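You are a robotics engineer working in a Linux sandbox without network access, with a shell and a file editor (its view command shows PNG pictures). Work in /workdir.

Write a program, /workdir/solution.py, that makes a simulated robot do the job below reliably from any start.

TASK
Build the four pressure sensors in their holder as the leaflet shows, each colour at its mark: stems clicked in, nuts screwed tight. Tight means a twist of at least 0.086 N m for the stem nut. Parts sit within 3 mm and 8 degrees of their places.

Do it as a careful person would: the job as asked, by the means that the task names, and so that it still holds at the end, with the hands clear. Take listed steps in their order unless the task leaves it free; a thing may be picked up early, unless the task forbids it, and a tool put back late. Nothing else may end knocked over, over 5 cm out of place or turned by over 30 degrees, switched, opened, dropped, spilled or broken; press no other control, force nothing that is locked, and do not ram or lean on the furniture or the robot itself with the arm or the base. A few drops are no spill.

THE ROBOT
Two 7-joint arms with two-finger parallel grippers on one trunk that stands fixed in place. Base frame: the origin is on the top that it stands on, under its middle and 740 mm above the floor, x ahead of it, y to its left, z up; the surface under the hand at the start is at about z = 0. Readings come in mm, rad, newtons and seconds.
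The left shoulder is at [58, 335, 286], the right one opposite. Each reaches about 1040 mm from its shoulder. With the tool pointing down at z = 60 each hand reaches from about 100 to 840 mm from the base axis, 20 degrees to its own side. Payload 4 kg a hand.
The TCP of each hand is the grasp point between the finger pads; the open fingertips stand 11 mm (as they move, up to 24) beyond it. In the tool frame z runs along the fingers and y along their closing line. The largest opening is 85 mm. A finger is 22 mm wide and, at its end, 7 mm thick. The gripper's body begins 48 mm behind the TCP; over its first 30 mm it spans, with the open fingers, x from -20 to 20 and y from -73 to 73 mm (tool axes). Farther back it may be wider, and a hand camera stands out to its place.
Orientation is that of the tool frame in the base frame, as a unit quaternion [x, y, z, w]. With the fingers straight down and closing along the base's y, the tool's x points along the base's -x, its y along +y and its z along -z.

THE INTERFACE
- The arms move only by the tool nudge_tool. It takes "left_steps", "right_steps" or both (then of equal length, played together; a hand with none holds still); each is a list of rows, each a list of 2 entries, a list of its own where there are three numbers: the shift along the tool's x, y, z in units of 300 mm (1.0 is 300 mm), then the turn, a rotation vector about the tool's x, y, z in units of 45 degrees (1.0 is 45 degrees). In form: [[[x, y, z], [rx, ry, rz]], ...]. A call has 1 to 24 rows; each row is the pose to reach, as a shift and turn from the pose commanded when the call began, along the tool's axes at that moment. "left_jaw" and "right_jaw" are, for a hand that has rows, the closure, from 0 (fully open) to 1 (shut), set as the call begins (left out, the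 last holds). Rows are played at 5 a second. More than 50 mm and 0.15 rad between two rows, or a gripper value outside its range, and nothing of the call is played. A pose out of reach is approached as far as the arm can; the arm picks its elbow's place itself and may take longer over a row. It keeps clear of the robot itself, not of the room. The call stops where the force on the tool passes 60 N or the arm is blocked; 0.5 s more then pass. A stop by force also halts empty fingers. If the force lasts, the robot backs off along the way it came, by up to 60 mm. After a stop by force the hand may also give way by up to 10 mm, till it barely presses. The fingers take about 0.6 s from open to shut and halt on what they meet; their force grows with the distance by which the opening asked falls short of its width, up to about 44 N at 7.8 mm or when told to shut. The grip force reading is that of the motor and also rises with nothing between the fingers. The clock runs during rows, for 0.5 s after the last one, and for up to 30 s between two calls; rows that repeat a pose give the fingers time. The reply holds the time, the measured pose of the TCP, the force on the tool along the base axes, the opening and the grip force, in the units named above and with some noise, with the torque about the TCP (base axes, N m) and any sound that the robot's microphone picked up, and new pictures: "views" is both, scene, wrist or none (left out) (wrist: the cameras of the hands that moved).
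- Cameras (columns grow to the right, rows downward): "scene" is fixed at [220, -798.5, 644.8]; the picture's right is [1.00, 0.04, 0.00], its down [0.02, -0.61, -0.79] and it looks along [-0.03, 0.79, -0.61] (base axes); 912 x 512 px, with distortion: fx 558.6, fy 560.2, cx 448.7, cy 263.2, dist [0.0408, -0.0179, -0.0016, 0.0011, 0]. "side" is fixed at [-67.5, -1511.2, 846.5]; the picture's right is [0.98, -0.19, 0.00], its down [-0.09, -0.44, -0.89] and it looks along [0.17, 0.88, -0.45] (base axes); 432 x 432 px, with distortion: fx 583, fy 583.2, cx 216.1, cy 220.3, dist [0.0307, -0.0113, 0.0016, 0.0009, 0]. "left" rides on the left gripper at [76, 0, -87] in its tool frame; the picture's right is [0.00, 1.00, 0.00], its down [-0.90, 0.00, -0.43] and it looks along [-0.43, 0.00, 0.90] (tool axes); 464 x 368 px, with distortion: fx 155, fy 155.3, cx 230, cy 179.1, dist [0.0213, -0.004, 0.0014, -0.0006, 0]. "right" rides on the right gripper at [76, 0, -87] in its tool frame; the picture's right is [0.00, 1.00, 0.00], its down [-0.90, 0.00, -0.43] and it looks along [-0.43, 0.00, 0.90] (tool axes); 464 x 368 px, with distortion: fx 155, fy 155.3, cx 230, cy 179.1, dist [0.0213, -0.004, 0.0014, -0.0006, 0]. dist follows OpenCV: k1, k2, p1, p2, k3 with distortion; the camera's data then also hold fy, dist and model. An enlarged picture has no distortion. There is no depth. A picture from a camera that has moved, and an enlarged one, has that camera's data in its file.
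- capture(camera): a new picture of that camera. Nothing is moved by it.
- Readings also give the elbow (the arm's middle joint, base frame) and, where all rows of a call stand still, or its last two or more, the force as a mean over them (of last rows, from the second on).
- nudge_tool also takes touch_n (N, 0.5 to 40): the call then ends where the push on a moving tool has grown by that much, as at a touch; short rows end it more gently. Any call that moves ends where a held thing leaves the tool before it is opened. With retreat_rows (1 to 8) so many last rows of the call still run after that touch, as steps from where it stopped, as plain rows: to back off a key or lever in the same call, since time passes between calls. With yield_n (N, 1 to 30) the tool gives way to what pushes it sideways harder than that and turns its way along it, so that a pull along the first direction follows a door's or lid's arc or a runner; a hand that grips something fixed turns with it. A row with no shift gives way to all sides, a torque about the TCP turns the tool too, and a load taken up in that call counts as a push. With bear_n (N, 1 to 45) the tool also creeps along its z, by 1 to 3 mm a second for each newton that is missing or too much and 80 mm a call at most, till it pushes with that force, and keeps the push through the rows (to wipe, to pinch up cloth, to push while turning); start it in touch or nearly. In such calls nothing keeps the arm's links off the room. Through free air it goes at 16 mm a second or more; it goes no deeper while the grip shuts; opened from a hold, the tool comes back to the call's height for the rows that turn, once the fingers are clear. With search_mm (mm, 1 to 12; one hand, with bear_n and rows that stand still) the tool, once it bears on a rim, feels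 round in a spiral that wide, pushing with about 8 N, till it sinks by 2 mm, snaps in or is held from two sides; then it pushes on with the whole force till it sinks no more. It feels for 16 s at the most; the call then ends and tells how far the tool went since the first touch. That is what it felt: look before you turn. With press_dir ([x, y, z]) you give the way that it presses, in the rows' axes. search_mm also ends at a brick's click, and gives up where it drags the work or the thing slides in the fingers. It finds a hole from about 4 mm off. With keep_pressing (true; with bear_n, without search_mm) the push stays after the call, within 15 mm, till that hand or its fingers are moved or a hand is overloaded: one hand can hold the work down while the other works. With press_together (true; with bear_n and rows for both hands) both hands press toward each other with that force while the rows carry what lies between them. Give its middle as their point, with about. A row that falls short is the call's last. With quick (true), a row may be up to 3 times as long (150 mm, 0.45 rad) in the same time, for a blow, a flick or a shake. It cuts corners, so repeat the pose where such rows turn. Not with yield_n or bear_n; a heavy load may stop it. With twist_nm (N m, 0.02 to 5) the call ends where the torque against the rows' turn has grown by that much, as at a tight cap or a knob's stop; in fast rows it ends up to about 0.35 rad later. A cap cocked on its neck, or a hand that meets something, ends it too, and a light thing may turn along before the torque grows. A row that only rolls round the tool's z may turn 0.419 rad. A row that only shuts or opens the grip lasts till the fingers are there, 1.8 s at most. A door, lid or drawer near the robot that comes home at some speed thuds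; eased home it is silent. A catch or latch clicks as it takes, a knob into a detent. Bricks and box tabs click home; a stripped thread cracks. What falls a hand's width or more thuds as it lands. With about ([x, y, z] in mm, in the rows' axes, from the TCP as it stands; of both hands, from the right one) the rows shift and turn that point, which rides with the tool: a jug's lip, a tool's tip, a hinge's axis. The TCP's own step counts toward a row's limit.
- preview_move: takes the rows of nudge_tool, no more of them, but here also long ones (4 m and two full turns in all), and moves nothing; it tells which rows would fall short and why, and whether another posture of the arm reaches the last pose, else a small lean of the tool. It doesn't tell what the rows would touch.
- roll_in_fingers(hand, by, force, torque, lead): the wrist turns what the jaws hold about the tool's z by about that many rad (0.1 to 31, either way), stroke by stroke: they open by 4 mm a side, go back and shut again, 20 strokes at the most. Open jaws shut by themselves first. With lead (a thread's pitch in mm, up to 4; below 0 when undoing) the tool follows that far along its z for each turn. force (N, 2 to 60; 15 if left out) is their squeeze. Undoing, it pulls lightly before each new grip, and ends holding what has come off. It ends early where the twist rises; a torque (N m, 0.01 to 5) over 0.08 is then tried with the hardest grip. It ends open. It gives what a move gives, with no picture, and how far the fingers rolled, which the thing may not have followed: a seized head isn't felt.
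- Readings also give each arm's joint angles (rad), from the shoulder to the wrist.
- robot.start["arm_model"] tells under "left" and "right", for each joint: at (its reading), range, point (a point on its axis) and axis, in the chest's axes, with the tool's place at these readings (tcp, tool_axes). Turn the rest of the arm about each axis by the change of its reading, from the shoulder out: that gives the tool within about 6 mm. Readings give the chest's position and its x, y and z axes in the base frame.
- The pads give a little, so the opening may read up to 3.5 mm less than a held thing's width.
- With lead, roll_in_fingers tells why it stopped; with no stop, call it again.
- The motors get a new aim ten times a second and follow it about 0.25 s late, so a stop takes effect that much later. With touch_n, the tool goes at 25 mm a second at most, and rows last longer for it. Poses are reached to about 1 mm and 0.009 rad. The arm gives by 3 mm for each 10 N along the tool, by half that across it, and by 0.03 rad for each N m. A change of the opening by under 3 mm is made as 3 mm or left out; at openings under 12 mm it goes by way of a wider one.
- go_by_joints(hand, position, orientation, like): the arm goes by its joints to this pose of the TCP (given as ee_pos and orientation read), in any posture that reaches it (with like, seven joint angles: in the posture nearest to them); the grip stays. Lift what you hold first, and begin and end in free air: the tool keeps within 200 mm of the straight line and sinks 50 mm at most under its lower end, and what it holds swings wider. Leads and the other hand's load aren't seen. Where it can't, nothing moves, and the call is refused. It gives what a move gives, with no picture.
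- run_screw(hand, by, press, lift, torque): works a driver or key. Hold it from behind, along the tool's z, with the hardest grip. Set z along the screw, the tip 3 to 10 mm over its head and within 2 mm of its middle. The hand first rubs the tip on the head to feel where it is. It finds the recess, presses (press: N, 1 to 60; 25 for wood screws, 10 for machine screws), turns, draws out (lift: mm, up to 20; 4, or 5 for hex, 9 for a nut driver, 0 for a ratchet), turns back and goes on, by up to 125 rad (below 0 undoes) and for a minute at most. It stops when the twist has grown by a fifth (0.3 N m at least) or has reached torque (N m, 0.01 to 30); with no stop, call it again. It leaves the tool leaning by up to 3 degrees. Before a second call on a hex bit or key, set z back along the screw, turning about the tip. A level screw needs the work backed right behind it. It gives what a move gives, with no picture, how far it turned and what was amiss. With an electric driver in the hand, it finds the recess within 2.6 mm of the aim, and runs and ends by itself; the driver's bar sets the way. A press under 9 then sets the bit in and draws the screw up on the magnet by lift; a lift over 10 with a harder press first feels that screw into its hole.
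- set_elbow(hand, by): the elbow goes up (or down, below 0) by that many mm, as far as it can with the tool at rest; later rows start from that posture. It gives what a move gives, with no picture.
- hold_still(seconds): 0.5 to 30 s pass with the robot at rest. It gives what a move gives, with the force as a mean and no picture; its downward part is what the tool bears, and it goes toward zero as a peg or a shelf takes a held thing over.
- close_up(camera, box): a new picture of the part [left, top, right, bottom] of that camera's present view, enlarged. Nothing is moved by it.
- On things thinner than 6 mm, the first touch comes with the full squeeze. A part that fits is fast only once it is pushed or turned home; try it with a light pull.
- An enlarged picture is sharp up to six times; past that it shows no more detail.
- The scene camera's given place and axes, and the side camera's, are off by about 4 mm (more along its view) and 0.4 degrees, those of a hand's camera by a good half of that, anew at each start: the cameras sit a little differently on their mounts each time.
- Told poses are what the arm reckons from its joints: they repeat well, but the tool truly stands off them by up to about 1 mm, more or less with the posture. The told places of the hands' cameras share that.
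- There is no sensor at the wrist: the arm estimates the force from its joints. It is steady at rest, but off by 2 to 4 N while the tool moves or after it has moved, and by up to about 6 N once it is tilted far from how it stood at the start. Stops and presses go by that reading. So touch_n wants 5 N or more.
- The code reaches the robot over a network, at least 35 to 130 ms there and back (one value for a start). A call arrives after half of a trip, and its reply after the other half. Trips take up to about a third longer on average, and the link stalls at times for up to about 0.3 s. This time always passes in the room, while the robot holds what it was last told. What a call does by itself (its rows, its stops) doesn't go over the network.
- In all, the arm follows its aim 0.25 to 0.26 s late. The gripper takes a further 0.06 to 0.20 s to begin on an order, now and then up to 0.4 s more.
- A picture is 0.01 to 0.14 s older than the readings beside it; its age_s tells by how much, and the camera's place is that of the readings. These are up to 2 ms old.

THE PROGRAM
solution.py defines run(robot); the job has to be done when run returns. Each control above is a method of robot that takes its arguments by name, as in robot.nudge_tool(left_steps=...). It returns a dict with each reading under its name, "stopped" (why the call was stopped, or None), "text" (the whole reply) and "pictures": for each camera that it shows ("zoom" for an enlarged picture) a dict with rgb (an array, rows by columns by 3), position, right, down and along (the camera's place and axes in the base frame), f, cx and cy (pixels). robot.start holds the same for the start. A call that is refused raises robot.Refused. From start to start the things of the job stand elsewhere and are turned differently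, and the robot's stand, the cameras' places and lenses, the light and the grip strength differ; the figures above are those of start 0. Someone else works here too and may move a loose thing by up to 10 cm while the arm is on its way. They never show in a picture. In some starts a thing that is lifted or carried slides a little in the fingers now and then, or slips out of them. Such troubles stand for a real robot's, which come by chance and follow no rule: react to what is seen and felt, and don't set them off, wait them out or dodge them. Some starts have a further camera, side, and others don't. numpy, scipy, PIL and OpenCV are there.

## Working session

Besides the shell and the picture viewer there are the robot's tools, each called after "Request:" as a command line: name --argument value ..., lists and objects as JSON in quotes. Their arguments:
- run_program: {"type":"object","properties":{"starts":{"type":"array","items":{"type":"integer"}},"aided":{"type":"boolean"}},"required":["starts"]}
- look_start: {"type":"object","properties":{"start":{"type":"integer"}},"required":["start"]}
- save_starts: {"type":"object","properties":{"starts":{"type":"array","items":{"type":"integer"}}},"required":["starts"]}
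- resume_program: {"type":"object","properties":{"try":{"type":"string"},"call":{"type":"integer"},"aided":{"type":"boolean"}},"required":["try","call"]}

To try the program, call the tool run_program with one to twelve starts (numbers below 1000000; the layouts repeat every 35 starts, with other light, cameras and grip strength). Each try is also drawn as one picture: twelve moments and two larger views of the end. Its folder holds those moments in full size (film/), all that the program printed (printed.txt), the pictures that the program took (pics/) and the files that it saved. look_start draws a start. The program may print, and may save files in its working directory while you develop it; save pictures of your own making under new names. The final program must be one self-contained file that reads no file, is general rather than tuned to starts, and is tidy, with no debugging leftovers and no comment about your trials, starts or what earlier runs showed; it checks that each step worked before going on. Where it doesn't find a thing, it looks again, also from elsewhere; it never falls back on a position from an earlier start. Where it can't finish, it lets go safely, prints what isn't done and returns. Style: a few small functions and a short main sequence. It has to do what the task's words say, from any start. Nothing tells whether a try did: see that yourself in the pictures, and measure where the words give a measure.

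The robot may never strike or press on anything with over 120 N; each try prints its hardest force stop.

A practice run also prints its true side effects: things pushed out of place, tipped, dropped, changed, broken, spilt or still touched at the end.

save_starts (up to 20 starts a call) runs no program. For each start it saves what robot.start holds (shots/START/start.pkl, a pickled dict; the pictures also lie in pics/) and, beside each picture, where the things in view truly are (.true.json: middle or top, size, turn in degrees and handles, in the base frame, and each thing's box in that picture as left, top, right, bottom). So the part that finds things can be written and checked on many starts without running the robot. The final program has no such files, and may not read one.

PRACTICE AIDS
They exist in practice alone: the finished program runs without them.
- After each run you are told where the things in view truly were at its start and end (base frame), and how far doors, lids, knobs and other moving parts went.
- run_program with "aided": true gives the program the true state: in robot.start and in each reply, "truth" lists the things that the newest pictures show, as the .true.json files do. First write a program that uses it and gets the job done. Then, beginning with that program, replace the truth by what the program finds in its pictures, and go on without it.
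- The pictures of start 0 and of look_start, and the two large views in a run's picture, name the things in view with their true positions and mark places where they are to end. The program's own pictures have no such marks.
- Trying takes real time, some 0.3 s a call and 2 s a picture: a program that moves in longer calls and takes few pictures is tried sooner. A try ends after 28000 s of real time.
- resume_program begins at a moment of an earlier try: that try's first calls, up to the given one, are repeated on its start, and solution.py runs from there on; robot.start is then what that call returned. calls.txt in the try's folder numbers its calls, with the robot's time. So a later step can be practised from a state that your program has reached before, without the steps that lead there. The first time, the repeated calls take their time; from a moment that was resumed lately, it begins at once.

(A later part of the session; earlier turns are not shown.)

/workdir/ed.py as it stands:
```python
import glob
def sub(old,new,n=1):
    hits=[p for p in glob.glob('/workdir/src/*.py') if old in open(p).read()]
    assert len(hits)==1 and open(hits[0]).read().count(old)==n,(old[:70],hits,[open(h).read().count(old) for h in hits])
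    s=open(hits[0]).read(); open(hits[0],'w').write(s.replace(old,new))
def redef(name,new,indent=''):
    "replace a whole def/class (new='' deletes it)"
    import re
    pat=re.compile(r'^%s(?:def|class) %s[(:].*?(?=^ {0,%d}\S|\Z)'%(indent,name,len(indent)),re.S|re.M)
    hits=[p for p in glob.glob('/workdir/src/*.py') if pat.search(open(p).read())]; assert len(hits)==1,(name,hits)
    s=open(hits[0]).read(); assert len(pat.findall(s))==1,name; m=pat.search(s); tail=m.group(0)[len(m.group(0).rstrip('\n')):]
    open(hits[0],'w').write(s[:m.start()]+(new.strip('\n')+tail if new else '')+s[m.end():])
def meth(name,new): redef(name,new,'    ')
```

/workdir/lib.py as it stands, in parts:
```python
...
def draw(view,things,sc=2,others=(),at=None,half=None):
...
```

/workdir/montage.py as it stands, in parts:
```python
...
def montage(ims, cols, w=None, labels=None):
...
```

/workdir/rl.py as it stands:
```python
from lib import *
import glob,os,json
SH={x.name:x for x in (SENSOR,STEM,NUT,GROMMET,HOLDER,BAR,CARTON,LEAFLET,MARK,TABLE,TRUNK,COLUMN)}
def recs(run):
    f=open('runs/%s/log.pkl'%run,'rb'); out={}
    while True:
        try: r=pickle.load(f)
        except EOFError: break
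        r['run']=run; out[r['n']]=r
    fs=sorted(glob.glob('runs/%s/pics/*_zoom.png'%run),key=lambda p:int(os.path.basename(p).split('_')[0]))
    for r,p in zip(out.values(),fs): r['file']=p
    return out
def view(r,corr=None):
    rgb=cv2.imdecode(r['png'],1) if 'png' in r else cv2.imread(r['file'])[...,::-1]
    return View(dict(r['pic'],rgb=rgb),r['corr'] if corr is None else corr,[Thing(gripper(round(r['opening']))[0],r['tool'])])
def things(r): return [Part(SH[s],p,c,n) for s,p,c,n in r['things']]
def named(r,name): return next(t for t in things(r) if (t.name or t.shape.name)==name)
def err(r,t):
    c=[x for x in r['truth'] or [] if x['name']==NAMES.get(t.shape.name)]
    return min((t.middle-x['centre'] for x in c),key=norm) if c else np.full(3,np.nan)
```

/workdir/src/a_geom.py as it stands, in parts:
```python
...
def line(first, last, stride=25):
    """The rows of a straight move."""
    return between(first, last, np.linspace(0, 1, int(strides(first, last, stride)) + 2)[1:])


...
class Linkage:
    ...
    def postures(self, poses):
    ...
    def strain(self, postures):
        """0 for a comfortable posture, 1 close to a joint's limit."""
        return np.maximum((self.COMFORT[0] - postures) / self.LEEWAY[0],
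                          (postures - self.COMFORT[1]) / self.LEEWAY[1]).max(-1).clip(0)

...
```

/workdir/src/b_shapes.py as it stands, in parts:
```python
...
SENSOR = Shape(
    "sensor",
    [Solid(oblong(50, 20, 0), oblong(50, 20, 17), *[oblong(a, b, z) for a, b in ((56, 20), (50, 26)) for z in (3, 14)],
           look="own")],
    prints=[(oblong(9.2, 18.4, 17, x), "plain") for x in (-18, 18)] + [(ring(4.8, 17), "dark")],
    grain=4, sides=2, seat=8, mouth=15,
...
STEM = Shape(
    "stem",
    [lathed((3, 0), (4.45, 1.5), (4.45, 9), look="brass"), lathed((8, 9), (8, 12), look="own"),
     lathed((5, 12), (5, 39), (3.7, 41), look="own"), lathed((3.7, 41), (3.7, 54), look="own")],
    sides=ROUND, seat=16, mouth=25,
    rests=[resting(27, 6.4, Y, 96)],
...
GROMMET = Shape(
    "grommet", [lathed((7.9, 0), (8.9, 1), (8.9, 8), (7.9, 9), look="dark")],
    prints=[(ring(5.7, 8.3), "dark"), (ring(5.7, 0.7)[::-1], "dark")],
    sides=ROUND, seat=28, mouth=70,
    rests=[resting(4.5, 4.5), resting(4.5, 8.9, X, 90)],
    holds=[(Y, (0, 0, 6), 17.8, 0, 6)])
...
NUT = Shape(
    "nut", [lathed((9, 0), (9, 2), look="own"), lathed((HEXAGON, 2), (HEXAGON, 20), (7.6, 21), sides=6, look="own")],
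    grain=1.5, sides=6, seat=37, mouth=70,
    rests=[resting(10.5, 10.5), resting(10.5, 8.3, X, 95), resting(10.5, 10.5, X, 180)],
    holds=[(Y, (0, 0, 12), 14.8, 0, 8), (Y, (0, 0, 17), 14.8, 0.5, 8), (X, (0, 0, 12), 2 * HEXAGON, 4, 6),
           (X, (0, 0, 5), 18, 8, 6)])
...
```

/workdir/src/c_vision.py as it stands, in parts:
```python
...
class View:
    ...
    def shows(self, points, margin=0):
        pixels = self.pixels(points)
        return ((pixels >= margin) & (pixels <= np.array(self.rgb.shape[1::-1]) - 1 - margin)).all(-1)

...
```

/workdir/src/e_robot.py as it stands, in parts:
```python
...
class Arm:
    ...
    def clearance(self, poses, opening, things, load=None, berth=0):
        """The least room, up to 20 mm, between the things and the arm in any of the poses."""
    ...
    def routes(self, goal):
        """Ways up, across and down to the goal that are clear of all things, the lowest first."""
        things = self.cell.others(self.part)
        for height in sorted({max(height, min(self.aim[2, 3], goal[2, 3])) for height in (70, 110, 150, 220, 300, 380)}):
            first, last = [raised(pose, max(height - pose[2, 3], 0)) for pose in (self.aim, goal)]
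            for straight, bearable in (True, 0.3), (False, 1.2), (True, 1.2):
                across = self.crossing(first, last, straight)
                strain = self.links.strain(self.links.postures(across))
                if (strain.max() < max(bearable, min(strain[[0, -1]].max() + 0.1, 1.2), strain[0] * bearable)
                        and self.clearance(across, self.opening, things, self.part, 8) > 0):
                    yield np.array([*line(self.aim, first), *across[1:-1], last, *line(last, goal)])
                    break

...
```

Request:
run_program --starts '[2,4,13,23,28,33,24,27]' --aided true

```text
start 2: the program ran to its end; ended at 985 s after 771 calls; force stops 0; side effects: none; picture: runs/022_start2/film.png
truly, at the start (base frame, mm): wheel sensor middle [333.0, -26.0, 9.0], turned 173.0 degrees; rubber grommet middle [660.0, -82.0, 5.0], turned -37.0 degrees; wheel sensor middle [144.0, -108.0, 9.0], turned -72.0 degrees; rubber grommet middle [490.0, -101.0, 5.0], turned -157.0 degrees; wheel sensor middle [275.0, 57.0, 9.0], turned 12.0 degrees; rubber grommet middle [577.0, -135.0, 5.0], turned 0.0 degrees; wheel sensor middle [205.0, 164.0, 9.0], turned -1.0 degrees; rubber grommet middle [462.0, 96.0, 5.0], turned -122.0 degrees; sensor stem middle [874.0, 114.0, 6.0], turned -101.0 degrees; stem nut middle [706.0, 83.0, 11.0], turned -19.0 degrees; sensor stem middle [946.0, 37.0, 6.0], turned 35.0 degrees; stem nut middle [786.0, -199.0, 11.0], turned 14.0 degrees; sensor stem middle [696.0, 8.0, 14.0], turned -17.0 degrees; stem nut middle [787.0, -115.0, 11.0], turned -158.0 degrees; sensor stem middle [789.0, 96.0, 6.0], turned 152.0 degrees; stem nut middle [708.0, -159.0, 11.0], turned -19.0 degrees
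truly, at the end (base frame, mm): wheel sensor middle [425.0, 29.0, 17.0], turned 180.0 degrees; rubber grommet middle [565.0, 30.0, 33.0], turned 7.0 degrees; wheel sensor middle [495.0, 30.0, 17.0], turned 0.0 degrees; rubber grommet middle [425.0, 29.0, 33.0], turned -142.0 degrees; wheel sensor middle [565.0, 30.0, 17.0], turned 0.0 degrees; rubber grommet middle [636.0, 30.0, 33.0], turned 24.0 degrees; wheel sensor middle [636.0, 30.0, 17.0], turned 0.0 degrees; rubber grommet middle [462.0, 96.0, 5.0], turned -122.0 degrees; sensor stem middle [425.0, 29.0, 43.0], turned 1.0 degrees; stem nut middle [425.0, 29.0, 54.0], turned -47.0 degrees; sensor stem middle [457.0, 25.0, 21.0], turned 122.0 degrees; stem nut middle [786.0, -199.0, 11.0], turned 14.0 degrees; sensor stem middle [565.0, 30.0, 43.0], turned -18.0 degrees; stem nut middle [565.0, 30.0, 54.0], turned 165.0 degrees; sensor stem middle [636.0, 30.0, 43.0], turned -56.0 degrees; stem nut middle [636.0, 30.0, 54.0], turned 30.0 degrees
yellow sensor's stem: no hand can get at it
yellow sensor's stem: no hand can get at it
yellow sensor's stem: it slipped out of the fingers
yellow sensor's stem: it slipped out of the fingers
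yellow sensor's stem: it is not to be seen
yellow sensor's stem: it is not to be seen
yellow sensor's stem: it is not to be seen
yellow sensor's stem: it is not to be seen
yellow sensor's stem: it is not to be seen
not done: yellow sensor's stem, yellow sensor's grommet, yellow sensor's nut
calls 771 sim 985 real 857 cpu 50 {'survey': 20, 'build_in': 32}

start 4: the program ran to its end; ended at 921 s after 591 calls; force stops 0; side effects: none; picture: runs/022_start4/film.png
truly, at the start (base frame, mm): wheel sensor middle [261.0, 227.0, 9.0], turned -127.0 degrees; rubber grommet middle [304.0, 62.0, 5.0], turned 44.0 degrees; wheel sensor middle [398.0, 355.0, 9.0], turned 63.0 degrees; rubber grommet middle [468.0, 33.0, 5.0], turned 176.0 degrees; wheel sensor middle [464.0, 138.0, 9.0], turned 33.0 degrees; rubber grommet middle [480.0, 78.0, 5.0], turned -46.0 degrees; wheel sensor middle [530.0, 303.0, 9.0], turned 105.0 degrees; rubber grommet middle [463.0, -146.0, 5.0], turned -169.0 degrees; sensor stem middle [450.0, -378.0, 6.0], turned -105.0 degrees; stem nut middle [248.0, -364.0, 11.0], turned -62.0 degrees; sensor stem middle [496.0, -416.0, 6.0], turned 8.0 degrees; stem nut middle [198.0, -209.0, 11.0], turned -59.0 degrees; sensor stem middle [399.0, -222.0, 6.0], turned -110.0 degrees; stem nut middle [277.0, -310.0, 11.0], turned 22.0 degrees; sensor stem middle [450.0, -336.0, 6.0], turned -53.0 degrees; stem nut middle [233.0, -140.0, 11.0], turned 1.0 degrees
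truly, at the end (base frame, mm): wheel sensor middle [380.0, 74.0, 17.0], turned -90.0 degrees; rubber grommet middle [379.0, 74.0, 33.0], turned 60.0 degrees; wheel sensor middle [380.0, 4.0, 17.0], turned 90.0 degrees; rubber grommet middle [380.0, 4.0, 33.0], turned 174.0 degrees; wheel sensor middle [380.0, -65.0, 17.0], turned 90.0 degrees; rubber grommet middle [380.0, -65.0, 33.0], turned -65.0 degrees; wheel sensor middle [380.0, -136.0, 17.0], turned 90.0 degrees; rubber grommet middle [380.0, -136.0, 33.0], turned -125.0 degrees; sensor stem middle [380.0, 74.0, 43.0], turned 167.0 degrees; stem nut middle [380.0, 74.0, 54.0], turned 108.0 degrees; sensor stem middle [380.0, 4.0, 43.0], turned -60.0 degrees; stem nut middle [380.0, 4.0, 54.0], turned 30.0 degrees; sensor stem middle [380.0, -65.0, 43.0], turned -42.0 degrees; stem nut middle [380.0, -65.0, 54.0], turned 144.0 degrees; sensor stem middle [380.0, -136.0, 43.0], turned -30.0 degrees; stem nut middle [380.0, -136.0, 54.0], turned 30.0 degrees
not done: nothing
calls 591 sim 922 real 801 cpu 47 {'survey': 17, 'build_in': 27}

start 13: the program ran to its end; ended at 928 s after 610 calls; force stops 0; side effects: none; picture: runs/022_start13/film.png
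truly, at the start (base frame, mm): wheel sensor middle [244.0, 105.0, 9.0], turned 55.0 degrees; rubber grommet middle [461.0, 263.0, 5.0], turned 84.0 degrees; wheel sensor middle [420.0, 313.0, 9.0], turned -111.0 degrees; rubber grommet middle [448.0, 43.0, 5.0], turned 151.0 degrees; wheel sensor middle [376.0, 142.0, 9.0], turned 158.0 degrees; rubber grommet middle [304.0, -68.0, 5.0], turned 136.0 degrees; wheel sensor middle [445.0, 180.0, 9.0], turned 124.0 degrees; rubber grommet middle [573.0, -360.0, 5.0], turned 42.0 degrees; sensor stem middle [430.0, -432.0, 6.0], turned -83.0 degrees; stem nut middle [307.0, -350.0, 11.0], turned 32.0 degrees; sensor stem middle [349.0, -527.0, 6.0], turned -120.0 degrees; stem nut middle [201.0, -415.0, 11.0], turned -5.0 degrees; sensor stem middle [407.0, -277.0, 6.0], turned 156.0 degrees; stem nut middle [267.0, -480.0, 11.0], turned -147.0 degrees; sensor stem middle [370.0, -345.0, 34.0], turned -90.0 degrees; stem nut middle [256.0, -223.0, 11.0], turned 18.0 degrees
truly, at the end (base frame, mm): wheel sensor middle [380.0, 24.0, 17.0], turned 90.0 degrees; rubber grommet middle [379.0, -46.0, 33.0], turned 45.0 degrees; wheel sensor middle [380.0, -46.0, 17.0], turned -90.0 degrees; rubber grommet middle [380.0, 24.0, 33.0], turned 112.0 degrees; wheel sensor middle [381.0, -116.0, 17.0], turned 90.0 degrees; rubber grommet middle [381.0, -116.0, 33.0], turned 102.0 degrees; wheel sensor middle [379.0, -185.0, 17.0], turned 90.0 degrees; rubber grommet middle [379.0, -185.0, 33.0], turned 120.0 degrees; sensor stem middle [380.0, 24.0, 43.0], turned -165.0 degrees; stem nut middle [380.0, 24.0, 54.0], turned 105.0 degrees; sensor stem middle [380.0, -46.0, 43.0], turned 135.0 degrees; stem nut middle [380.0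, -46.0, 54.0], turned -60.0 degrees; sensor stem middle [381.0, -116.0, 43.0], turned -138.0 degrees; stem nut middle [381.0, -116.0, 54.0], turned -150.0 degrees; sensor stem middle [379.0, -185.0, 43.0], turned 3.0 degrees; stem nut middle [379.0, -185.0, 54.0], turned 105.0 degrees
red sensor's stem: it slipped out of the fingers
green sensor's stem: no hand can get there
green sensor's grommet: the fingers did not get hold of it
yellow sensor's nut: it slipped out of the fingers
not done: nothing
calls 610 sim 928 real 806 cpu 49 {'reach_for': 21, 'pick': 22, 'build_in': 32}

start 23: the program ran to its end; ended at 1807 s after 1536 calls; force stops 0; side effects: none; picture: runs/022_start23/film.png
truly, at the start (base frame, mm): wheel sensor middle [265.0, 171.0, 9.0], turned -66.0 degrees; rubber grommet middle [238.0, -3.0, 5.0], turned -52.0 degrees; wheel sensor middle [230.0, 299.0, 9.0], turned -111.0 degrees; rubber grommet middle [407.0, 212.0, 5.0], turned -81.0 degrees; wheel sensor middle [269.0, 95.0, 9.0], turned -152.0 degrees; rubber grommet middle [215.0, 111.0, 5.0], turned -90.0 degrees; wheel sensor middle [346.0, 261.0, 9.0], turned -31.0 degrees; rubber grommet middle [447.0, 47.0, 5.0], turned -21.0 degrees; sensor stem middle [410.0, -324.0, 6.0], turned -35.0 degrees; stem nut middle [239.0, -257.0, 11.0], turned 0.0 degrees; sensor stem middle [291.0, -424.0, 6.0], turned 1.0 degrees; stem nut middle [228.0, -206.0, 11.0], turned 61.0 degrees; sensor stem middle [441.0, -215.0, 6.0], turned 125.0 degrees; stem nut middle [132.0, -424.0, 11.0], turned -60.0 degrees; sensor stem middle [425.0, -264.0, 6.0], turned 63.0 degrees; stem nut middle [261.0, -166.0, 11.0], turned -148.0 degrees
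truly, at the end (base frame, mm): wheel sensor middle [381.0, 75.0, 17.0], turned -90.0 degrees; rubber grommet middle [380.0, 5.0, 42.0], turned -69.0 degrees; wheel sensor middle [380.0, 5.0, 17.0], turned -90.0 degrees; rubber grommet middle [381.0, 75.0, 33.0], turned -77.0 degrees; wheel sensor middle [381.0, -65.0, 17.0], turned -90.0 degrees; rubber grommet middle [380.0, -66.0, 33.0], turned -75.0 degrees; wheel sensor middle [380.0, -135.0, 17.0], turned -90.0 degrees; rubber grommet middle [380.0, 5.0, 33.0], turned -25.0 degrees; sensor stem middle [381.0, 75.0, 43.0], turned 132.0 degrees; stem nut middle [239.0, -257.0, 11.0], turned 0.0 degrees; sensor stem middle [380.0, 5.0, 43.0], turned 145.0 degrees; stem nut middle [228.0, -206.0, 11.0], turned 61.0 degrees; sensor stem middle [381.0, -65.0, 43.0], turned 134.0 degrees; stem nut middle [132.0, -424.0, 11.0], turned -60.0 degrees; sensor stem middle [380.0, -135.0, 43.0], turned 120.0 degrees; stem nut middle [261.0, -166.0, 11.0], turned -148.0 degrees
green sensor: it is no longer there
green sensor: the fingers did not get hold of it
yellow sensor's stem: it slipped out of the fingers
red sensor's grommet: it slipped out of the fingers
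yellow sensor's grommet: its top is 9 mm off its height
blue sensor's grommet: the fingers did not get hold of it
yellow sensor's grommet: it is not to be seen
blue sensor's grommet: it is not to be seen
yellow sensor's grommet: it is not to be seen
blue sensor's grommet: it is not to be seen
yellow sensor's grommet: it is not to be seen
blue sensor's grommet: it is not to be seen
yellow sensor's grommet: it is not to be seen
blue sensor's grommet: it is not to be seen
yellow sensor's grommet: it is not to be seen
blue sensor's grommet: it is not to be seen
yellow sensor's grommet: it is not to be seen
blue sensor's grommet: no hand can get there
yellow sensor's grommet: it is not to be seen
blue sensor's grommet: it is not to be seen
yellow sensor's grommet: it is not to be seen
CRASH SystemError: dev stop
calls 1536 sim 1807 real 1538 cpu 151 {'find_part': 70, 'survey': 76, 'inspect': 26, 'reach_for': 35, 'pick': 36, 'build_in': 129}

start 28: the program ran to its end; ended at 1350 s after 1031 calls; force stops 0; side effects: none; picture: runs/022_start28/film.png
truly, at the start (base frame, mm): wheel sensor middle [308.0, -180.0, 9.0], turned -16.0 degrees; rubber grommet middle [235.0, 166.0, 5.0], turned -115.0 degrees; wheel sensor middle [219.0, -73.0, 9.0], turned -163.0 degrees; rubber grommet middle [547.0, 135.0, 5.0], turned 16.0 degrees; wheel sensor middle [256.0, 48.0, 9.0], turned -106.0 degrees; rubber grommet middle [511.0, -132.0, 5.0], turned 89.0 degrees; wheel sensor middle [184.0, 19.0, 9.0], turned 25.0 degrees; rubber grommet middle [388.0, -200.0, 5.0], turned 135.0 degrees; sensor stem middle [835.0, 79.0, 6.0], turned -27.0 degrees; stem nut middle [703.0, -170.0, 11.0], turned 20.0 degrees; sensor stem middle [946.0, -31.0, 6.0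], turned -14.0 degrees; stem nut middle [861.0, -120.0, 11.0], turned 87.0 degrees; sensor stem middle [690.0, 21.0, 14.0], turned -11.0 degrees; stem nut middle [941.0, -91.0, 11.0], turned -176.0 degrees; sensor stem middle [795.0, 20.0, 34.0], turned 0.0 degrees; stem nut middle [573.0, -233.0, 11.0], turned -24.0 degrees
truly, at the end (base frame, mm): wheel sensor middle [423.0, 30.0, 22.0], turned 0.0 degrees; rubber grommet middle [566.0, 29.0, 33.0], turned -131.0 degrees; wheel sensor middle [495.0, 29.0, 17.0], turned -180.0 degrees; rubber grommet middle [495.0, 29.0, 33.0], turned -9.0 degrees; wheel sensor middle [566.0, 29.0, 17.0], turned 0.0 degrees; rubber grommet middle [511.0, -132.0, 5.0], turned 89.0 degrees; wheel sensor middle [635.0, 30.0, 17.0], turned 0.0 degrees; rubber grommet middle [439.0, 30.0, 24.0], turned 110.0 degrees; sensor stem middle [449.0, 30.0, 24.0], turned -84.0 degrees; stem nut middle [460.0, 30.0, 25.0], turned 87.0 degrees; sensor stem middle [495.0, 29.0, 43.0], turned 106.0 degrees; stem nut middle [495.0, 29.0, 54.0], turned -106.0 degrees; sensor stem middle [566.0, 29.0, 43.0], turned -107.0 degrees; stem nut middle [566.0, 29.0, 54.0], turned -11.0 degrees; sensor stem middle [635.0, 30.0, 43.0], turned 77.0 degrees; stem nut middle [573.0, -233.0, 11.0], turned -24.0 degrees
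red sensor's stem: no hand can get at it
blue sensor's stem: its top is -6 mm off its height
red sensor's stem: no hand can get at it
blue sensor's stem: it is not to be seen
red sensor's stem: no hand can get at it
blue sensor's stem: it is not to be seen
blue sensor's stem: it is not to be seen
blue sensor's stem: it is not to be seen
blue sensor's stem: it is not to be seen
blue sensor's stem: it is not to be seen
blue sensor's stem: it is not to be seen
blue sensor's stem: it is not to be seen
blue sensor's stem: it is not to be seen
green sensor's nut: the fingers did not get hold of it
not done: blue sensor's stem, blue sensor's grommet, blue sensor's nut
calls 1031 sim 1350 real 1172 cpu 68 {'survey': 22, 'reach_for': 28, 'pick': 29, 'build_in': 51}

start 33: the program ran to its end; ended at 839 s after 547 calls; force stops 0; side effects: none; picture: runs/022_start33/film.png
truly, at the start (base frame, mm): wheel sensor middle [426.0, -72.0, 9.0], turned 23.0 degrees; rubber grommet middle [533.0, -96.0, 5.0], turned -77.0 degrees; wheel sensor middle [302.0, -208.0, 9.0], turned 29.0 degrees; rubber grommet middle [411.0, 95.0, 5.0], turned 110.0 degrees; wheel sensor middle [310.0, -2.0, 9.0], turned -89.0 degrees; rubber grommet middle [485.0, -46.0, 5.0], turned 92.0 degrees; wheel sensor middle [265.0, -60.0, 9.0], turned -92.0 degrees; rubber grommet middle [559.0, 137.0, 5.0], turned -159.0 degrees; sensor stem middle [845.0, 20.0, 34.0], turned 0.0 degrees; stem nut middle [636.0, -126.0, 11.0], turned -86.0 degrees; sensor stem middle [929.0, 63.0, 6.0], turned 86.0 degrees; stem nut middle [825.0, -182.0, 11.0], turned -117.0 degrees; sensor stem middle [732.0, 66.0, 6.0], turned 94.0 degrees; stem nut middle [870.0, -91.0, 11.0], turned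 -16.0 degrees; sensor stem middle [796.0, 74.0, 6.0], turned 74.0 degrees; stem nut middle [685.0, -91.0, 11.0], turned 52.0 degrees
truly, at the end (base frame, mm): wheel sensor middle [426.0, 29.0, 17.0], turned 0.0 degrees; rubber grommet middle [510.0, 29.0, 24.0], turned -92.0 degrees; wheel sensor middle [494.0, 29.0, 22.0], turned 0.0 degrees; rubber grommet middle [426.0, 29.0, 33.0], turned 105.0 degrees; wheel sensor middle [566.0, 31.0, 17.0], turned 0.0 degrees; rubber grommet middle [636.0, 30.0, 33.0], turned 86.0 degrees; wheel sensor middle [635.0, 30.0, 17.0], turned 0.0 degrees; rubber grommet middle [565.0, 31.0, 33.0], turned 157.0 degrees; sensor stem middle [426.0, 29.0, 43.0], turned -141.0 degrees; stem nut middle [426.0, 29.0, 54.0], turned -60.0 degrees; sensor stem middle [520.0, 29.0, 25.0], turned 78.0 degrees; stem nut middle [531.0, 29.0, 26.0], turned -92.0 degrees; sensor stem middle [566.0, 31.0, 43.0], turned -132.0 degrees; stem nut middle [566.0, 31.0, 54.0], turned 106.0 degrees; sensor stem middle [635.0, 30.0, 43.0], turned -135.0 degrees; stem nut middle [635.0, 30.0, 54.0], turned -30.0 degrees
yellow sensor's stem: no hand can get at it
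yellow sensor's stem: no hand can get at it
not done: nothing
calls 547 sim 839 real 709 cpu 47 {'reach_for': 16, 'pick': 17, 'build_in': 28}

start 24: the program ran to its end; ended at 891 s after 567 calls; force stops 0; side effects: none; picture: runs/022_start24/film.png
truly, at the start (base frame, mm): wheel sensor middle [132.0, 104.0, 9.0], turned -47.0 degrees; rubber grommet middle [171.0, -5.0, 5.0], turned -4.0 degrees; wheel sensor middle [269.0, 262.0, 9.0], turned 178.0 degrees; rubber grommet middle [309.0, 3.0, 5.0], turned -149.0 degrees; wheel sensor middle [351.0, 72.0, 9.0], turned 31.0 degrees; rubber grommet middle [172.0, -388.0, 5.0], turned -142.0 degrees; wheel sensor middle [347.0, 235.0, 9.0], turned -25.0 degrees; rubber grommet middle [166.0, -245.0, 5.0], turned -105.0 degrees; sensor stem middle [362.0, -458.0, 6.0], turned -158.0 degrees; stem nut middle [305.0, -227.0, 11.0], turned -56.0 degrees; sensor stem middle [357.0, -517.0, 6.0], turned -54.0 degrees; stem nut middle [258.0, -380.0, 11.0], turned 11.0 degrees; sensor stem middle [371.0, -305.0, 11.0], turned -105.0 degrees; stem nut middle [345.0, -581.0, 11.0], turned 35.0 degrees; sensor stem middle [396.0, -344.0, 6.0], turned -52.0 degrees; stem nut middle [252.0, -239.0, 11.0], turned 67.0 degrees
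truly, at the end (base frame, mm): wheel sensor middle [380.0, -26.0, 17.0], turned -90.0 degrees; rubber grommet middle [380.0, -25.0, 33.0], turned 12.0 degrees; wheel sensor middle [379.0, -95.0, 17.0], turned 90.0 degrees; rubber grommet middle [379.0, -95.0, 33.0], turned -169.0 degrees; wheel sensor middle [379.0, -166.0, 17.0], turned 90.0 degrees; rubber grommet middle [380.0, -165.0, 33.0], turned -166.0 degrees; wheel sensor middle [380.0, -236.0, 17.0], turned -90.0 degrees; rubber grommet middle [379.0, -235.0, 33.0], turned -45.0 degrees; sensor stem middle [380.0, -26.0, 43.0], turned 166.0 degrees; stem nut middle [380.0, -26.0, 54.0], turned -27.0 degrees; sensor stem middle [379.0, -95.0, 43.0], turned -15.0 degrees; stem nut middle [379.0, -95.0, 54.0], turned -14.0 degrees; sensor stem middle [379.0, -166.0, 43.0], turned -59.0 degrees; stem nut middle [379.0, -166.0, 54.0], turned 105.0 degrees; sensor stem middle [380.0, -236.0, 43.0], turned -88.0 degrees; stem nut middle [380.0, -236.0, 54.0], turned 75.0 degrees
not done: nothing
calls 567 sim 891 real 746 cpu 44 {'pick': 15, 'build_in': 27}

start 27: the program ran to its end; ended at 816 s after 535 calls; force stops 0; side effects: none; picture: runs/022_start27/film.png
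truly, at the start (base frame, mm): wheel sensor middle [161.0, 142.0, 9.0], turned -101.0 degrees; rubber grommet middle [208.0, -130.0, 5.0], turned 154.0 degrees; wheel sensor middle [243.0, 216.0, 9.0], turned -94.0 degrees; rubber grommet middle [271.0, -273.0, 5.0], turned -102.0 degrees; wheel sensor middle [312.0, 125.0, 9.0], turned -65.0 degrees; rubber grommet middle [273.0, 19.0, 5.0], turned 26.0 degrees; wheel sensor middle [414.0, 256.0, 9.0], turned 52.0 degrees; rubber grommet middle [506.0, 40.0, 5.0], turned -132.0 degrees; sensor stem middle [428.0, -425.0, 6.0], turned -108.0 degrees; stem nut middle [169.0, -204.0, 11.0], turned -148.0 degrees; sensor stem middle [437.0, -513.0, 6.0], turned -99.0 degrees; stem nut middle [310.0, -304.0, 11.0], turned -103.0 degrees; sensor stem middle [410.0, -263.0, 10.0], turned -138.0 degrees; stem nut middle [296.0, -351.0, 11.0], turned -148.0 degrees; sensor stem middle [455.0, -342.0, 6.0], turned -108.0 degrees; stem nut middle [277.0, -188.0, 11.0], turned 43.0 degrees
truly, at the end (base frame, mm): wheel sensor middle [380.0, 26.0, 17.0], turned -90.0 degrees; rubber grommet middle [381.0, -186.0, 33.0], turned 166.0 degrees; wheel sensor middle [380.0, -44.0, 17.0], turned -90.0 degrees; rubber grommet middle [381.0, -115.0, 33.0], turned -92.0 degrees; wheel sensor middle [381.0, -115.0, 17.0], turned -90.0 degrees; rubber grommet middle [380.0, 25.0, 33.0], turned 78.0 degrees; wheel sensor middle [380.0, -186.0, 17.0], turned 90.0 degrees; rubber grommet middle [381.0, -44.0, 33.0], turned -133.0 degrees; sensor stem middle [380.0, 26.0, 43.0], turned -75.0 degrees; stem nut middle [380.0, 26.0, 54.0], turned -150.0 degrees; sensor stem middle [380.0, -44.0, 43.0], turned 44.0 degrees; stem nut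 middle [380.0, -44.0, 54.0], turned -76.0 degrees; sensor stem middle [381.0, -115.0, 43.0], turned 104.0 degrees; stem nut middle [381.0, -115.0, 54.0], turned -135.0 degrees; sensor stem middle [380.0, -186.0, 43.0], turned -35.0 degrees; stem nut middle [380.0, -186.0, 54.0], turned -2.0 degrees
not done: nothing
calls 535 sim 816 real 741 cpu 35 {'build_in': 18}
```

```bash
cd /workdir && cat > tip.py <<'E'
# when did a seated sensor leave its height?
from rl import *
for run in sys.argv[1:]:
    last=None
    for n,r in recs(run).items():
        S=[t for t in r['truth'] or [] if t['name']=='wheel sensor']
        bad=[t['centre'] for t in S if abs(t['centre'][2]-17)>1.5]
        if n>260 and bad:
            prev=max(k for k,q in recs(run).items() if k<n and any(t['name']=='wheel sensor' and norm(np.subtract(t['centre'],bad[0])[:2])<15 for t in q['truth'] or []))
            print(run,prev,n,bad); break
E
python3 tip.py 022_start28 022_start33
```

```text
022_start28 953 959 [[423.0, 30.0, 22.0]]
022_start33 504 510 [[494.0, 29.0, 22.0]]
```

```bash
cd /workdir && ./lg 022_start28 946 959 190 | sed "s/ sensor's//" | grep -v -E "settle|> "; echo; ./lg 022_start33 498 510 190 | sed "s/ sensor's//"| grep -v -E "settle|> "
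```

```text
 946 1216.0 . nudge r 3 {'right_jaw': 0.68} [702.5 -171.4 67.4] F [-2.1 1.3 -0.5] Tz -0.01 o26.4 g0 
 946 1216.0 < reach_for red nut right,[0. 0. 29.8],14.80 
 946 1216.0 tilt 0 q [0.35 1.07 0.3 0.87 -0.29 1.23 -0.52]
 947 1216.0 < track red nut 1.00 [702.5 -170.4 10.5] ax[0. 0. 1.] ERR[-0.5 -0.4 -0.5] 
 948 1217.6 . nudge r 4 [702.3 -170.3 68.3] F [0.3 -0.1 -1. ] Tz -0.11 o26.4 g0 
 949 1222.6 . nudge r 22 {'touch_n': 6} [702.8 -170.4 29.4] F [-1.2 -0.2 -1.1] Tz 0.11 o26.4 g0 
 950 1224.2 . nudge r 3 {'right_jaw': 0.93} [702.8 -170.4 29.4] F [-0.6 -0.1 -1.1] Tz 0.10 o14.7 g32 
 950 1224.2 < pick red nut right 
 952 1227.8 . nudge r 14 [424.3 28.2 120. ] F [-3.1 -0.1 -0.8] Tz -0.13 o14.7 g32 
 952 1227.8 < carry [424.7 28.5 37. ],True 
 952 1227.8 tilt 0 q [0.85 0.66 0.13 1.55 -0.1 0.94 -0.17]
 953 1227.8 < track red sensor 0.76 [425.5 28.3 16.5] ax[0. 1. 0.] ERR[0.5 -0.7 -0.5] 
 954 1229.2 . nudge r 3 [426.3 28.3 104.2] F [-0.8 -0.7 -0.7] Tz -0.15 o14.7 g33 
 955 1232.6 . nudge r 23 {'touch_n': 6} [426. 28.6 84.3] F [-0.8 -1.5 -0.1] Tz -0.13 o14.7 g32 TOUCH14
 956 1234.0 . nudge r 3 {'right_jaw': 0.7} [426.1 28.6 84.3] F [-0.7 -1.6 -0.4] Tz -0.14 o25.9 g0 
 958 1237.4 . nudge r 13 [747.5 -113.5 119.4] F [-0.2 -2.1 0. ] Tz 0.00 o25.9 g0 

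 498 759.4 . nudge r 3 [820.7 -184.2 68.1] F [1.9 2. 1.3] Tz 0.04 o26.0 g0 
 499 764.3 . nudge r 22 {'touch_n': 6} [820.9 -184.2 29. ] F [1.4 1.2 0.9] Tz 0.19 o26.0 g0 
 500 765.9 . nudge r 3 {'right_jaw': 0.93} [820.9 -184.2 28.9] F [1.3 1.3 1. ] Tz 0.19 o14.8 g23 
 500 765.9 < pick yellow nut right 
 502 769.7 . nudge r 15 [492.2 27.7 120.1] F [0.5 0.2 0.6] Tz 0.08 o14.8 g23 
 503 771.0 . set_e r 0 {'by': 300} [492.7 27.9 120.1] F [1.9 1. 1.4] Tz 0.14 o14.8 g23 
 503 771.0 < carry [496.5 32. 37. ],True 
 503 771.0 tilt 15 q [0.56 0.64 -0.17 1.66 0.12 0.59 0.02]
 504 771.0 < track yellow sensor 0.60 [495.3 30.8 16.5] ax[-0. 1. 0.] ERR[-0.7 0.8 -0.5] 
 505 772.4 . nudge r 3 [491.8 27.6 103.9] F [1.2 1. 0.8] Tz 0.27 o14.8 g23 
 506 775.6 . nudge r 23 {'touch_n': 6} [492.1 28.1 83.5] F [1.2 0.2 2.1] Tz 0.24 o14.8 g22 TOUCH13
 507 777.0 . nudge r 3 {'right_jaw': 0.7} [492.1 28.1 83.5] F [1.3 0.4 2. ] Tz 0.24 o26.0 g0 
 509 779.9 . nudge r 11 [755. -83.2 121.1] F [0.8 0.5 -0.2] Tz 0.08 o26.0 g0 
```

```bash
cd /workdir && python3 - <<'E'
from ed import *
sub('''                strain = self.links.strain(self.links.postures(across))
                if (strain.max() < max(bearable, min(strain[[0, -1]].max() + 0.1, 1.2), strain[0] * bearable)
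                        and self.clearance(across, self.opening, things, self.part, 8) > 0):
''','''                strain = self.links.strain(self.links.postures(across))
                swept = np.vstack([line(*leg, 8 if leg[0][2, 3] < 105 else 25) for leg in pairwise([first, *across])])
                if (strain.max() < max(bearable, min(strain[[0, -1]].max() + 0.1, 1.2), strain[0] * bearable)
                        and self.clearance(swept, self.opening, things, self.part, 8) > 0):
''')
E
cat > see.py <<'E'
# see.py run x y z from to [half] [pattern]: crops round a point
from rl import *
run=sys.argv[1]; q=np.array(sys.argv[2:5],float); a,b=map(int,sys.argv[5:7]); half=int((sys.argv[7:] or [150])[0]); pat=(sys.argv[8:] or [''])[0]; ims=[]; ns=[]
for n,r in recs(run).items():
    if a<=n<=b and pat in ' '.join(r['fn']):
        v=view(r)
        if v.f>200 and v.shows(q,20): sc=3*norm(v.eye-q)/v.f; ims.append(draw(v,[t for t in things(r) if t.shape in (SENSOR,STEM,NUT,GROMMET)] if 'o' in sys.argv[9:] else [],sc,at=q,half=half)); ns.append(n)
print(ns); cv2.imwrite('tmp/m.png',montage(ims[:2*(1400//(2*half))],1400//(2*half)))
E
grep -E "yellow sensor's stem|TROUBLE|carry|left the" runs/022_start2/log.txt | grep -E "<|TROUBLE|left the" | sed -e "s/ sensor's//; s/  */ /g" | cut -c1-150 | awk '$1>335' | head -24; python3 see.py 022_start2 457 25 21 420 520 115
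```

```text
 339 509.3 < find_part yellow stem 0.00, None 
 339 509.3 < inspect yellow stem False 
 346 512.1 < find_part yellow stem 0.82,[627.6 -74.9 9.2] [618.7 -49.6 6.4] ax[-0.33 0.94 -0.1 ] ERR[ 1.7 1.4 -3.6] 
 351 517.4 < find_part yellow stem 0.76,[628.5 -75.1 9.2] [617.2 -50.7 6.4] ax[-0.42 0.9 -0.1 ] ERR[ 0.2 0.3 -3.6] 
 351 517.4 < settle yellow stem [628.2 -75.3 8.6] [617.7 -50.4 9.9] ax[-0.39 0.92 0.05] ERR[ 0.7 0.6 -0.1] 
 351 517.4 < inspect yellow stem True 
 356 528.3 < reach_for yellow stem left,[21.4 0. 33.2],10.00 
 357 528.3 < track yellow stem 0.97 [617.6 -50.9 9.9] ax[-0.39 0.92 0.05] ERR[ 0.6 0.1 -0.1] 
 360 536.0 < pick yellow stem left 
 362 540.5 . nudge l 23 [486.6 13.5 102.7] F [ 1.2 -0.4 2.1] Tz 0.48 o0.0 g23 stopped in row 20 (left hand): the held thing left the tool; the command
 362 540.5 TROUBLE it slipped out of the fingers
 368 548.4 < find_part yellow stem 0.00, None 
 368 548.4 < inspect yellow stem False 
 377 557.0 < find_part yellow stem 0.00, None 
 425 591.2 < find_part yellow stem 0.49,[492.8 37.5 16. ] [492.8 37.5 43. ] ax[0. 0. 1.] ERR[-1.2 -0.5 -9. ] 
 431 597.8 < find_part yellow stem 0.43,[491.3 37.7 16. ] [491.3 37.7 43. ] ax[0. 0. 1.] ERR[-2.7 -0.3 -9. ] 
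 431 597.8 < inspect yellow stem False 
 431 597.8 TROUBLE it is not to be seen
 488 660.3 < find_part yellow stem 0.28,[495.3 27.2 16. ] [495.3 27.2 43. ] ax[0. 0. 1.] ERR[ 1.3 -10.8 -9. ] cpu1.0
 488 660.3 TROUBLE it is not to be seen
 534 692.1 < find_part yellow stem 0.30,[493.6 27.5 16. ] [493.6 27.5 43. ] ax[0. 0. 1.] ERR[ -0.4 -10.5 -9. ] 
 534 692.1 TROUBLE it is not to be seen
 583 733.4 < find_part yellow stem 0.00, None 
 583 733.4 TROUBLE it is not to be seen
[429, 431, 448, 456, 466, 501, 509, 520]
```

View /workdir/tmp/m.png

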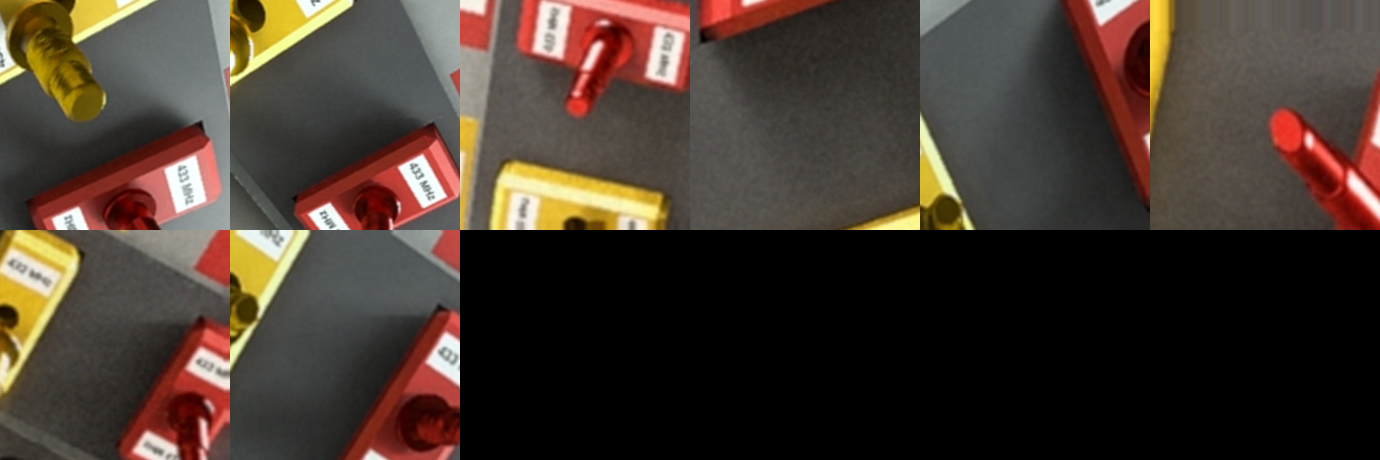

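```bash
cd /workdir && grep -H "left the tool" runs/0{16,17,18,19,20,22}*/log.txt | sed -e 's/F \[.*stopped in//; s/(.*//; s/  */ /g; s/runs.//; s/.log.txt//' ; echo; grep -E "grommet|TROUBLE|left the" runs/022_start23/log.txt | grep -E "find_part|TROUBLE|left the|> press" | sed -e "s/ sensor's//; s/  */ /g; s/ax\[[^]]*\]//" | cut -c1-130 | awk '$1>330' | head -16; ./tb 022_start28 "is -6 mm" 22 0 1 150 | grep -v -E "> |tilt"
```

```text
017_start1: 253 317.7 . nudge l 19 [426.6 180.7 70.1] row 6 
017_start1: 676 994.4 . nudge l 3 {'left_jaw': 0.82} [143.3 29.1 26.7] row 3 
020_start2: 93 98.8 . nudge l 8 [385.8 7. 70.4] row 4 
020_start2: 195 263.9 . nudge l 13 [276.1 -42. 70.2] row 6 
022_start13: 206 288.1 . nudge r 15 [382.1 -81. 77.7] row 4 
022_start13: 533 815.5 . nudge r 24 [ 243.2 -332.6 80.7] row 8 
022_start2: 331 496.5 . nudge r 24 [506. -22.5 78.4] row 19 
022_start2: 362 540.5 . nudge l 23 [486.6 13.5 102.7] row 20 
022_start23: 253 380.9 . nudge r 14 [260.5 -78.3 44.1] row 13 
022_start23: 397 633.5 . nudge r 10 [382. 77. 115.9] row 10 

 387 617.8 < find_part red grommet 0.83,[239.1 -2.8 0. ] [239.1 -2.8 4.5]  ERR[ 1.1 0.2 -0.5] 
 397 633.5 . nudge r 10 [382. 77. 115.9] F [-0.3 -0.5 0.7] Tz -0.02 o14.7 g3 stopped in row 10 (right hand): the held thing left t
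 397 633.5 TROUBLE it slipped out of the fingers
 402 637.7 < find_part yellow grommet 0.83,[448.6 46.9 0. ] [448.6 46.9 4.5]  ERR[ 1.6 -0.1 -0.5] 
 415 658.6 > press yellow grommet
 424 673.1 TROUBLE its top is 9 mm off its height
 429 676.6 < find_part green grommet 0.87,[216.9 111.7 0. ] [216.9 111.7 4.5]  ERR[ 1.9 0.7 -0.5] 
 443 700.2 > press green grommet
 455 718.5 < find_part blue grommet 0.72,[415.9 198.7 0. ] [415.9 198.7 4.5]  ERR[ 8.9 -13.3 -0.5] 
 461 728.8 TROUBLE the fingers did not get hold of it
 470 742.2 < find_part red grommet 0.41,[366.7 59.7 15. ] [366.7 59.7 19.5]  ERR[-13.3 54.7 -13.5] 
 478 748.3 < find_part red grommet 0.97,[408.3 213.1 0. ] [408.3 213.1 4.5]  ERR[ 0.3 1.1 -0.5] 
 486 762.1 < find_part red grommet 0.87,[408.7 211.7 0. ] [408.7 211.7 4.5]  ERR[ 0.7 -0.3 -0.5] 
 501 795.5 > press red grommet
 513 811.5 < find_part yellow grommet 0.50,[365.8 -11.7 15. ] [365.8 -11.7 19.5]  ERR[-14.2 -16.7 -13.5] 
 523 822.5 < find_part yellow grommet 0.49,[333.3 122.8 8. ] [333.3 122.8 12.5]  ERR[-47.7 47.8 -20.5] 
 237 350.3 . set_e l 0 {by: 300} [629.6 23. 93.8] F [0.3 -1.2 -3.2] Tz 0.05 o9.6 g36 
 237 350.3 < carry [635.7 29. 16. ],True 
 238 350.3 < track blue sensor 0.52 [635.6 27.7 16.5] ax[0. 1. 0.] ERR[-0.4 -1.3 -0.5] 
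 239 351.7 . nudge l 3 [629.1 21.1 77.3] F [-1.5 -0.1 -3.1] Tz -0.03 o9.6 g36 
 240 353.7 . nudge l 10 {touch_n: 6} [629.6 21.3 71.6] F [-1.5 0.1 -2.1] Tz -0.07 o9.6 g36 TOUCH7
 241 355.5 . nudge l 7 {touch_n: 12} [629.3 21.2 71.6] F [-1.7 -0.2 -0.9] Tz -0.05 o9.6 g36 TOUCH6
 242 359.6 . nudge l 2 {bear_n: 10, search_mm: 4} [628.7 22.1 65.1] F [-1.4 -1.2 -1.6] Tz -0.05 o9.6 g36 the left tool went since the first touch: [-1
 243 361.1 . nudge l 3 {left_jaw: 0.76} [628.9 22.2 65. ] F [-1.2 -1.3 -2.7] Tz -0.05 o20.3 g0 
 245 364.0 . nudge l 11 [636. 27.7 108.6] F [-0.3 -1.6 -0.1] Tz -0.12 o20.3 g0 
 246 365.4 . nudge l 3 {left_jaw: 1.0} [636. 27.6 108.5] F [-0.8 -1.4 -0.4] Tz -0.14 o0.0 g26 
 247 365.4 < track blue sensor 0.53 [638.6 28.1 16.5] ax[-0. 1. 0.] ERR[2.6 -0.9 -0.5] 
 248 366.8 . nudge l 3 [638.7 28.2 100.5] F [0. -0.9 0.4] Tz -0.01 o0.0 g26 
 248 366.8 < stand_over blue sensors stem left,[638.6 28.1 94. ] 
 249 369.1 . nudge l 8 {touch_n: 6} [639.4 28. 95. ] F [-0.2 -1. 0.9] Tz -0.01 o0.0 g26 TOUCH8
 250 372.3 . nudge l 12 {touch_n: 24} [643.3 25.6 94.4] F [0.2 -1.4 -0.3] Tz -0.17 o0.0 g26 TOUCH12
 251 376.7 . nudge l 19 {touch_n: 40} [643.9 25.2 88.2] F [-1.1 0.2 31.5] Tz -0.13 o0.0 g27 heard: snap
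 252 377.9 . nudge l 3 [637.2 29.6 103.2] F [0.5 -1.4 -1.1] Tz -0.14 o0.0 g26 
 252 377.9 TROUBLE its top is -6 mm off its height
```

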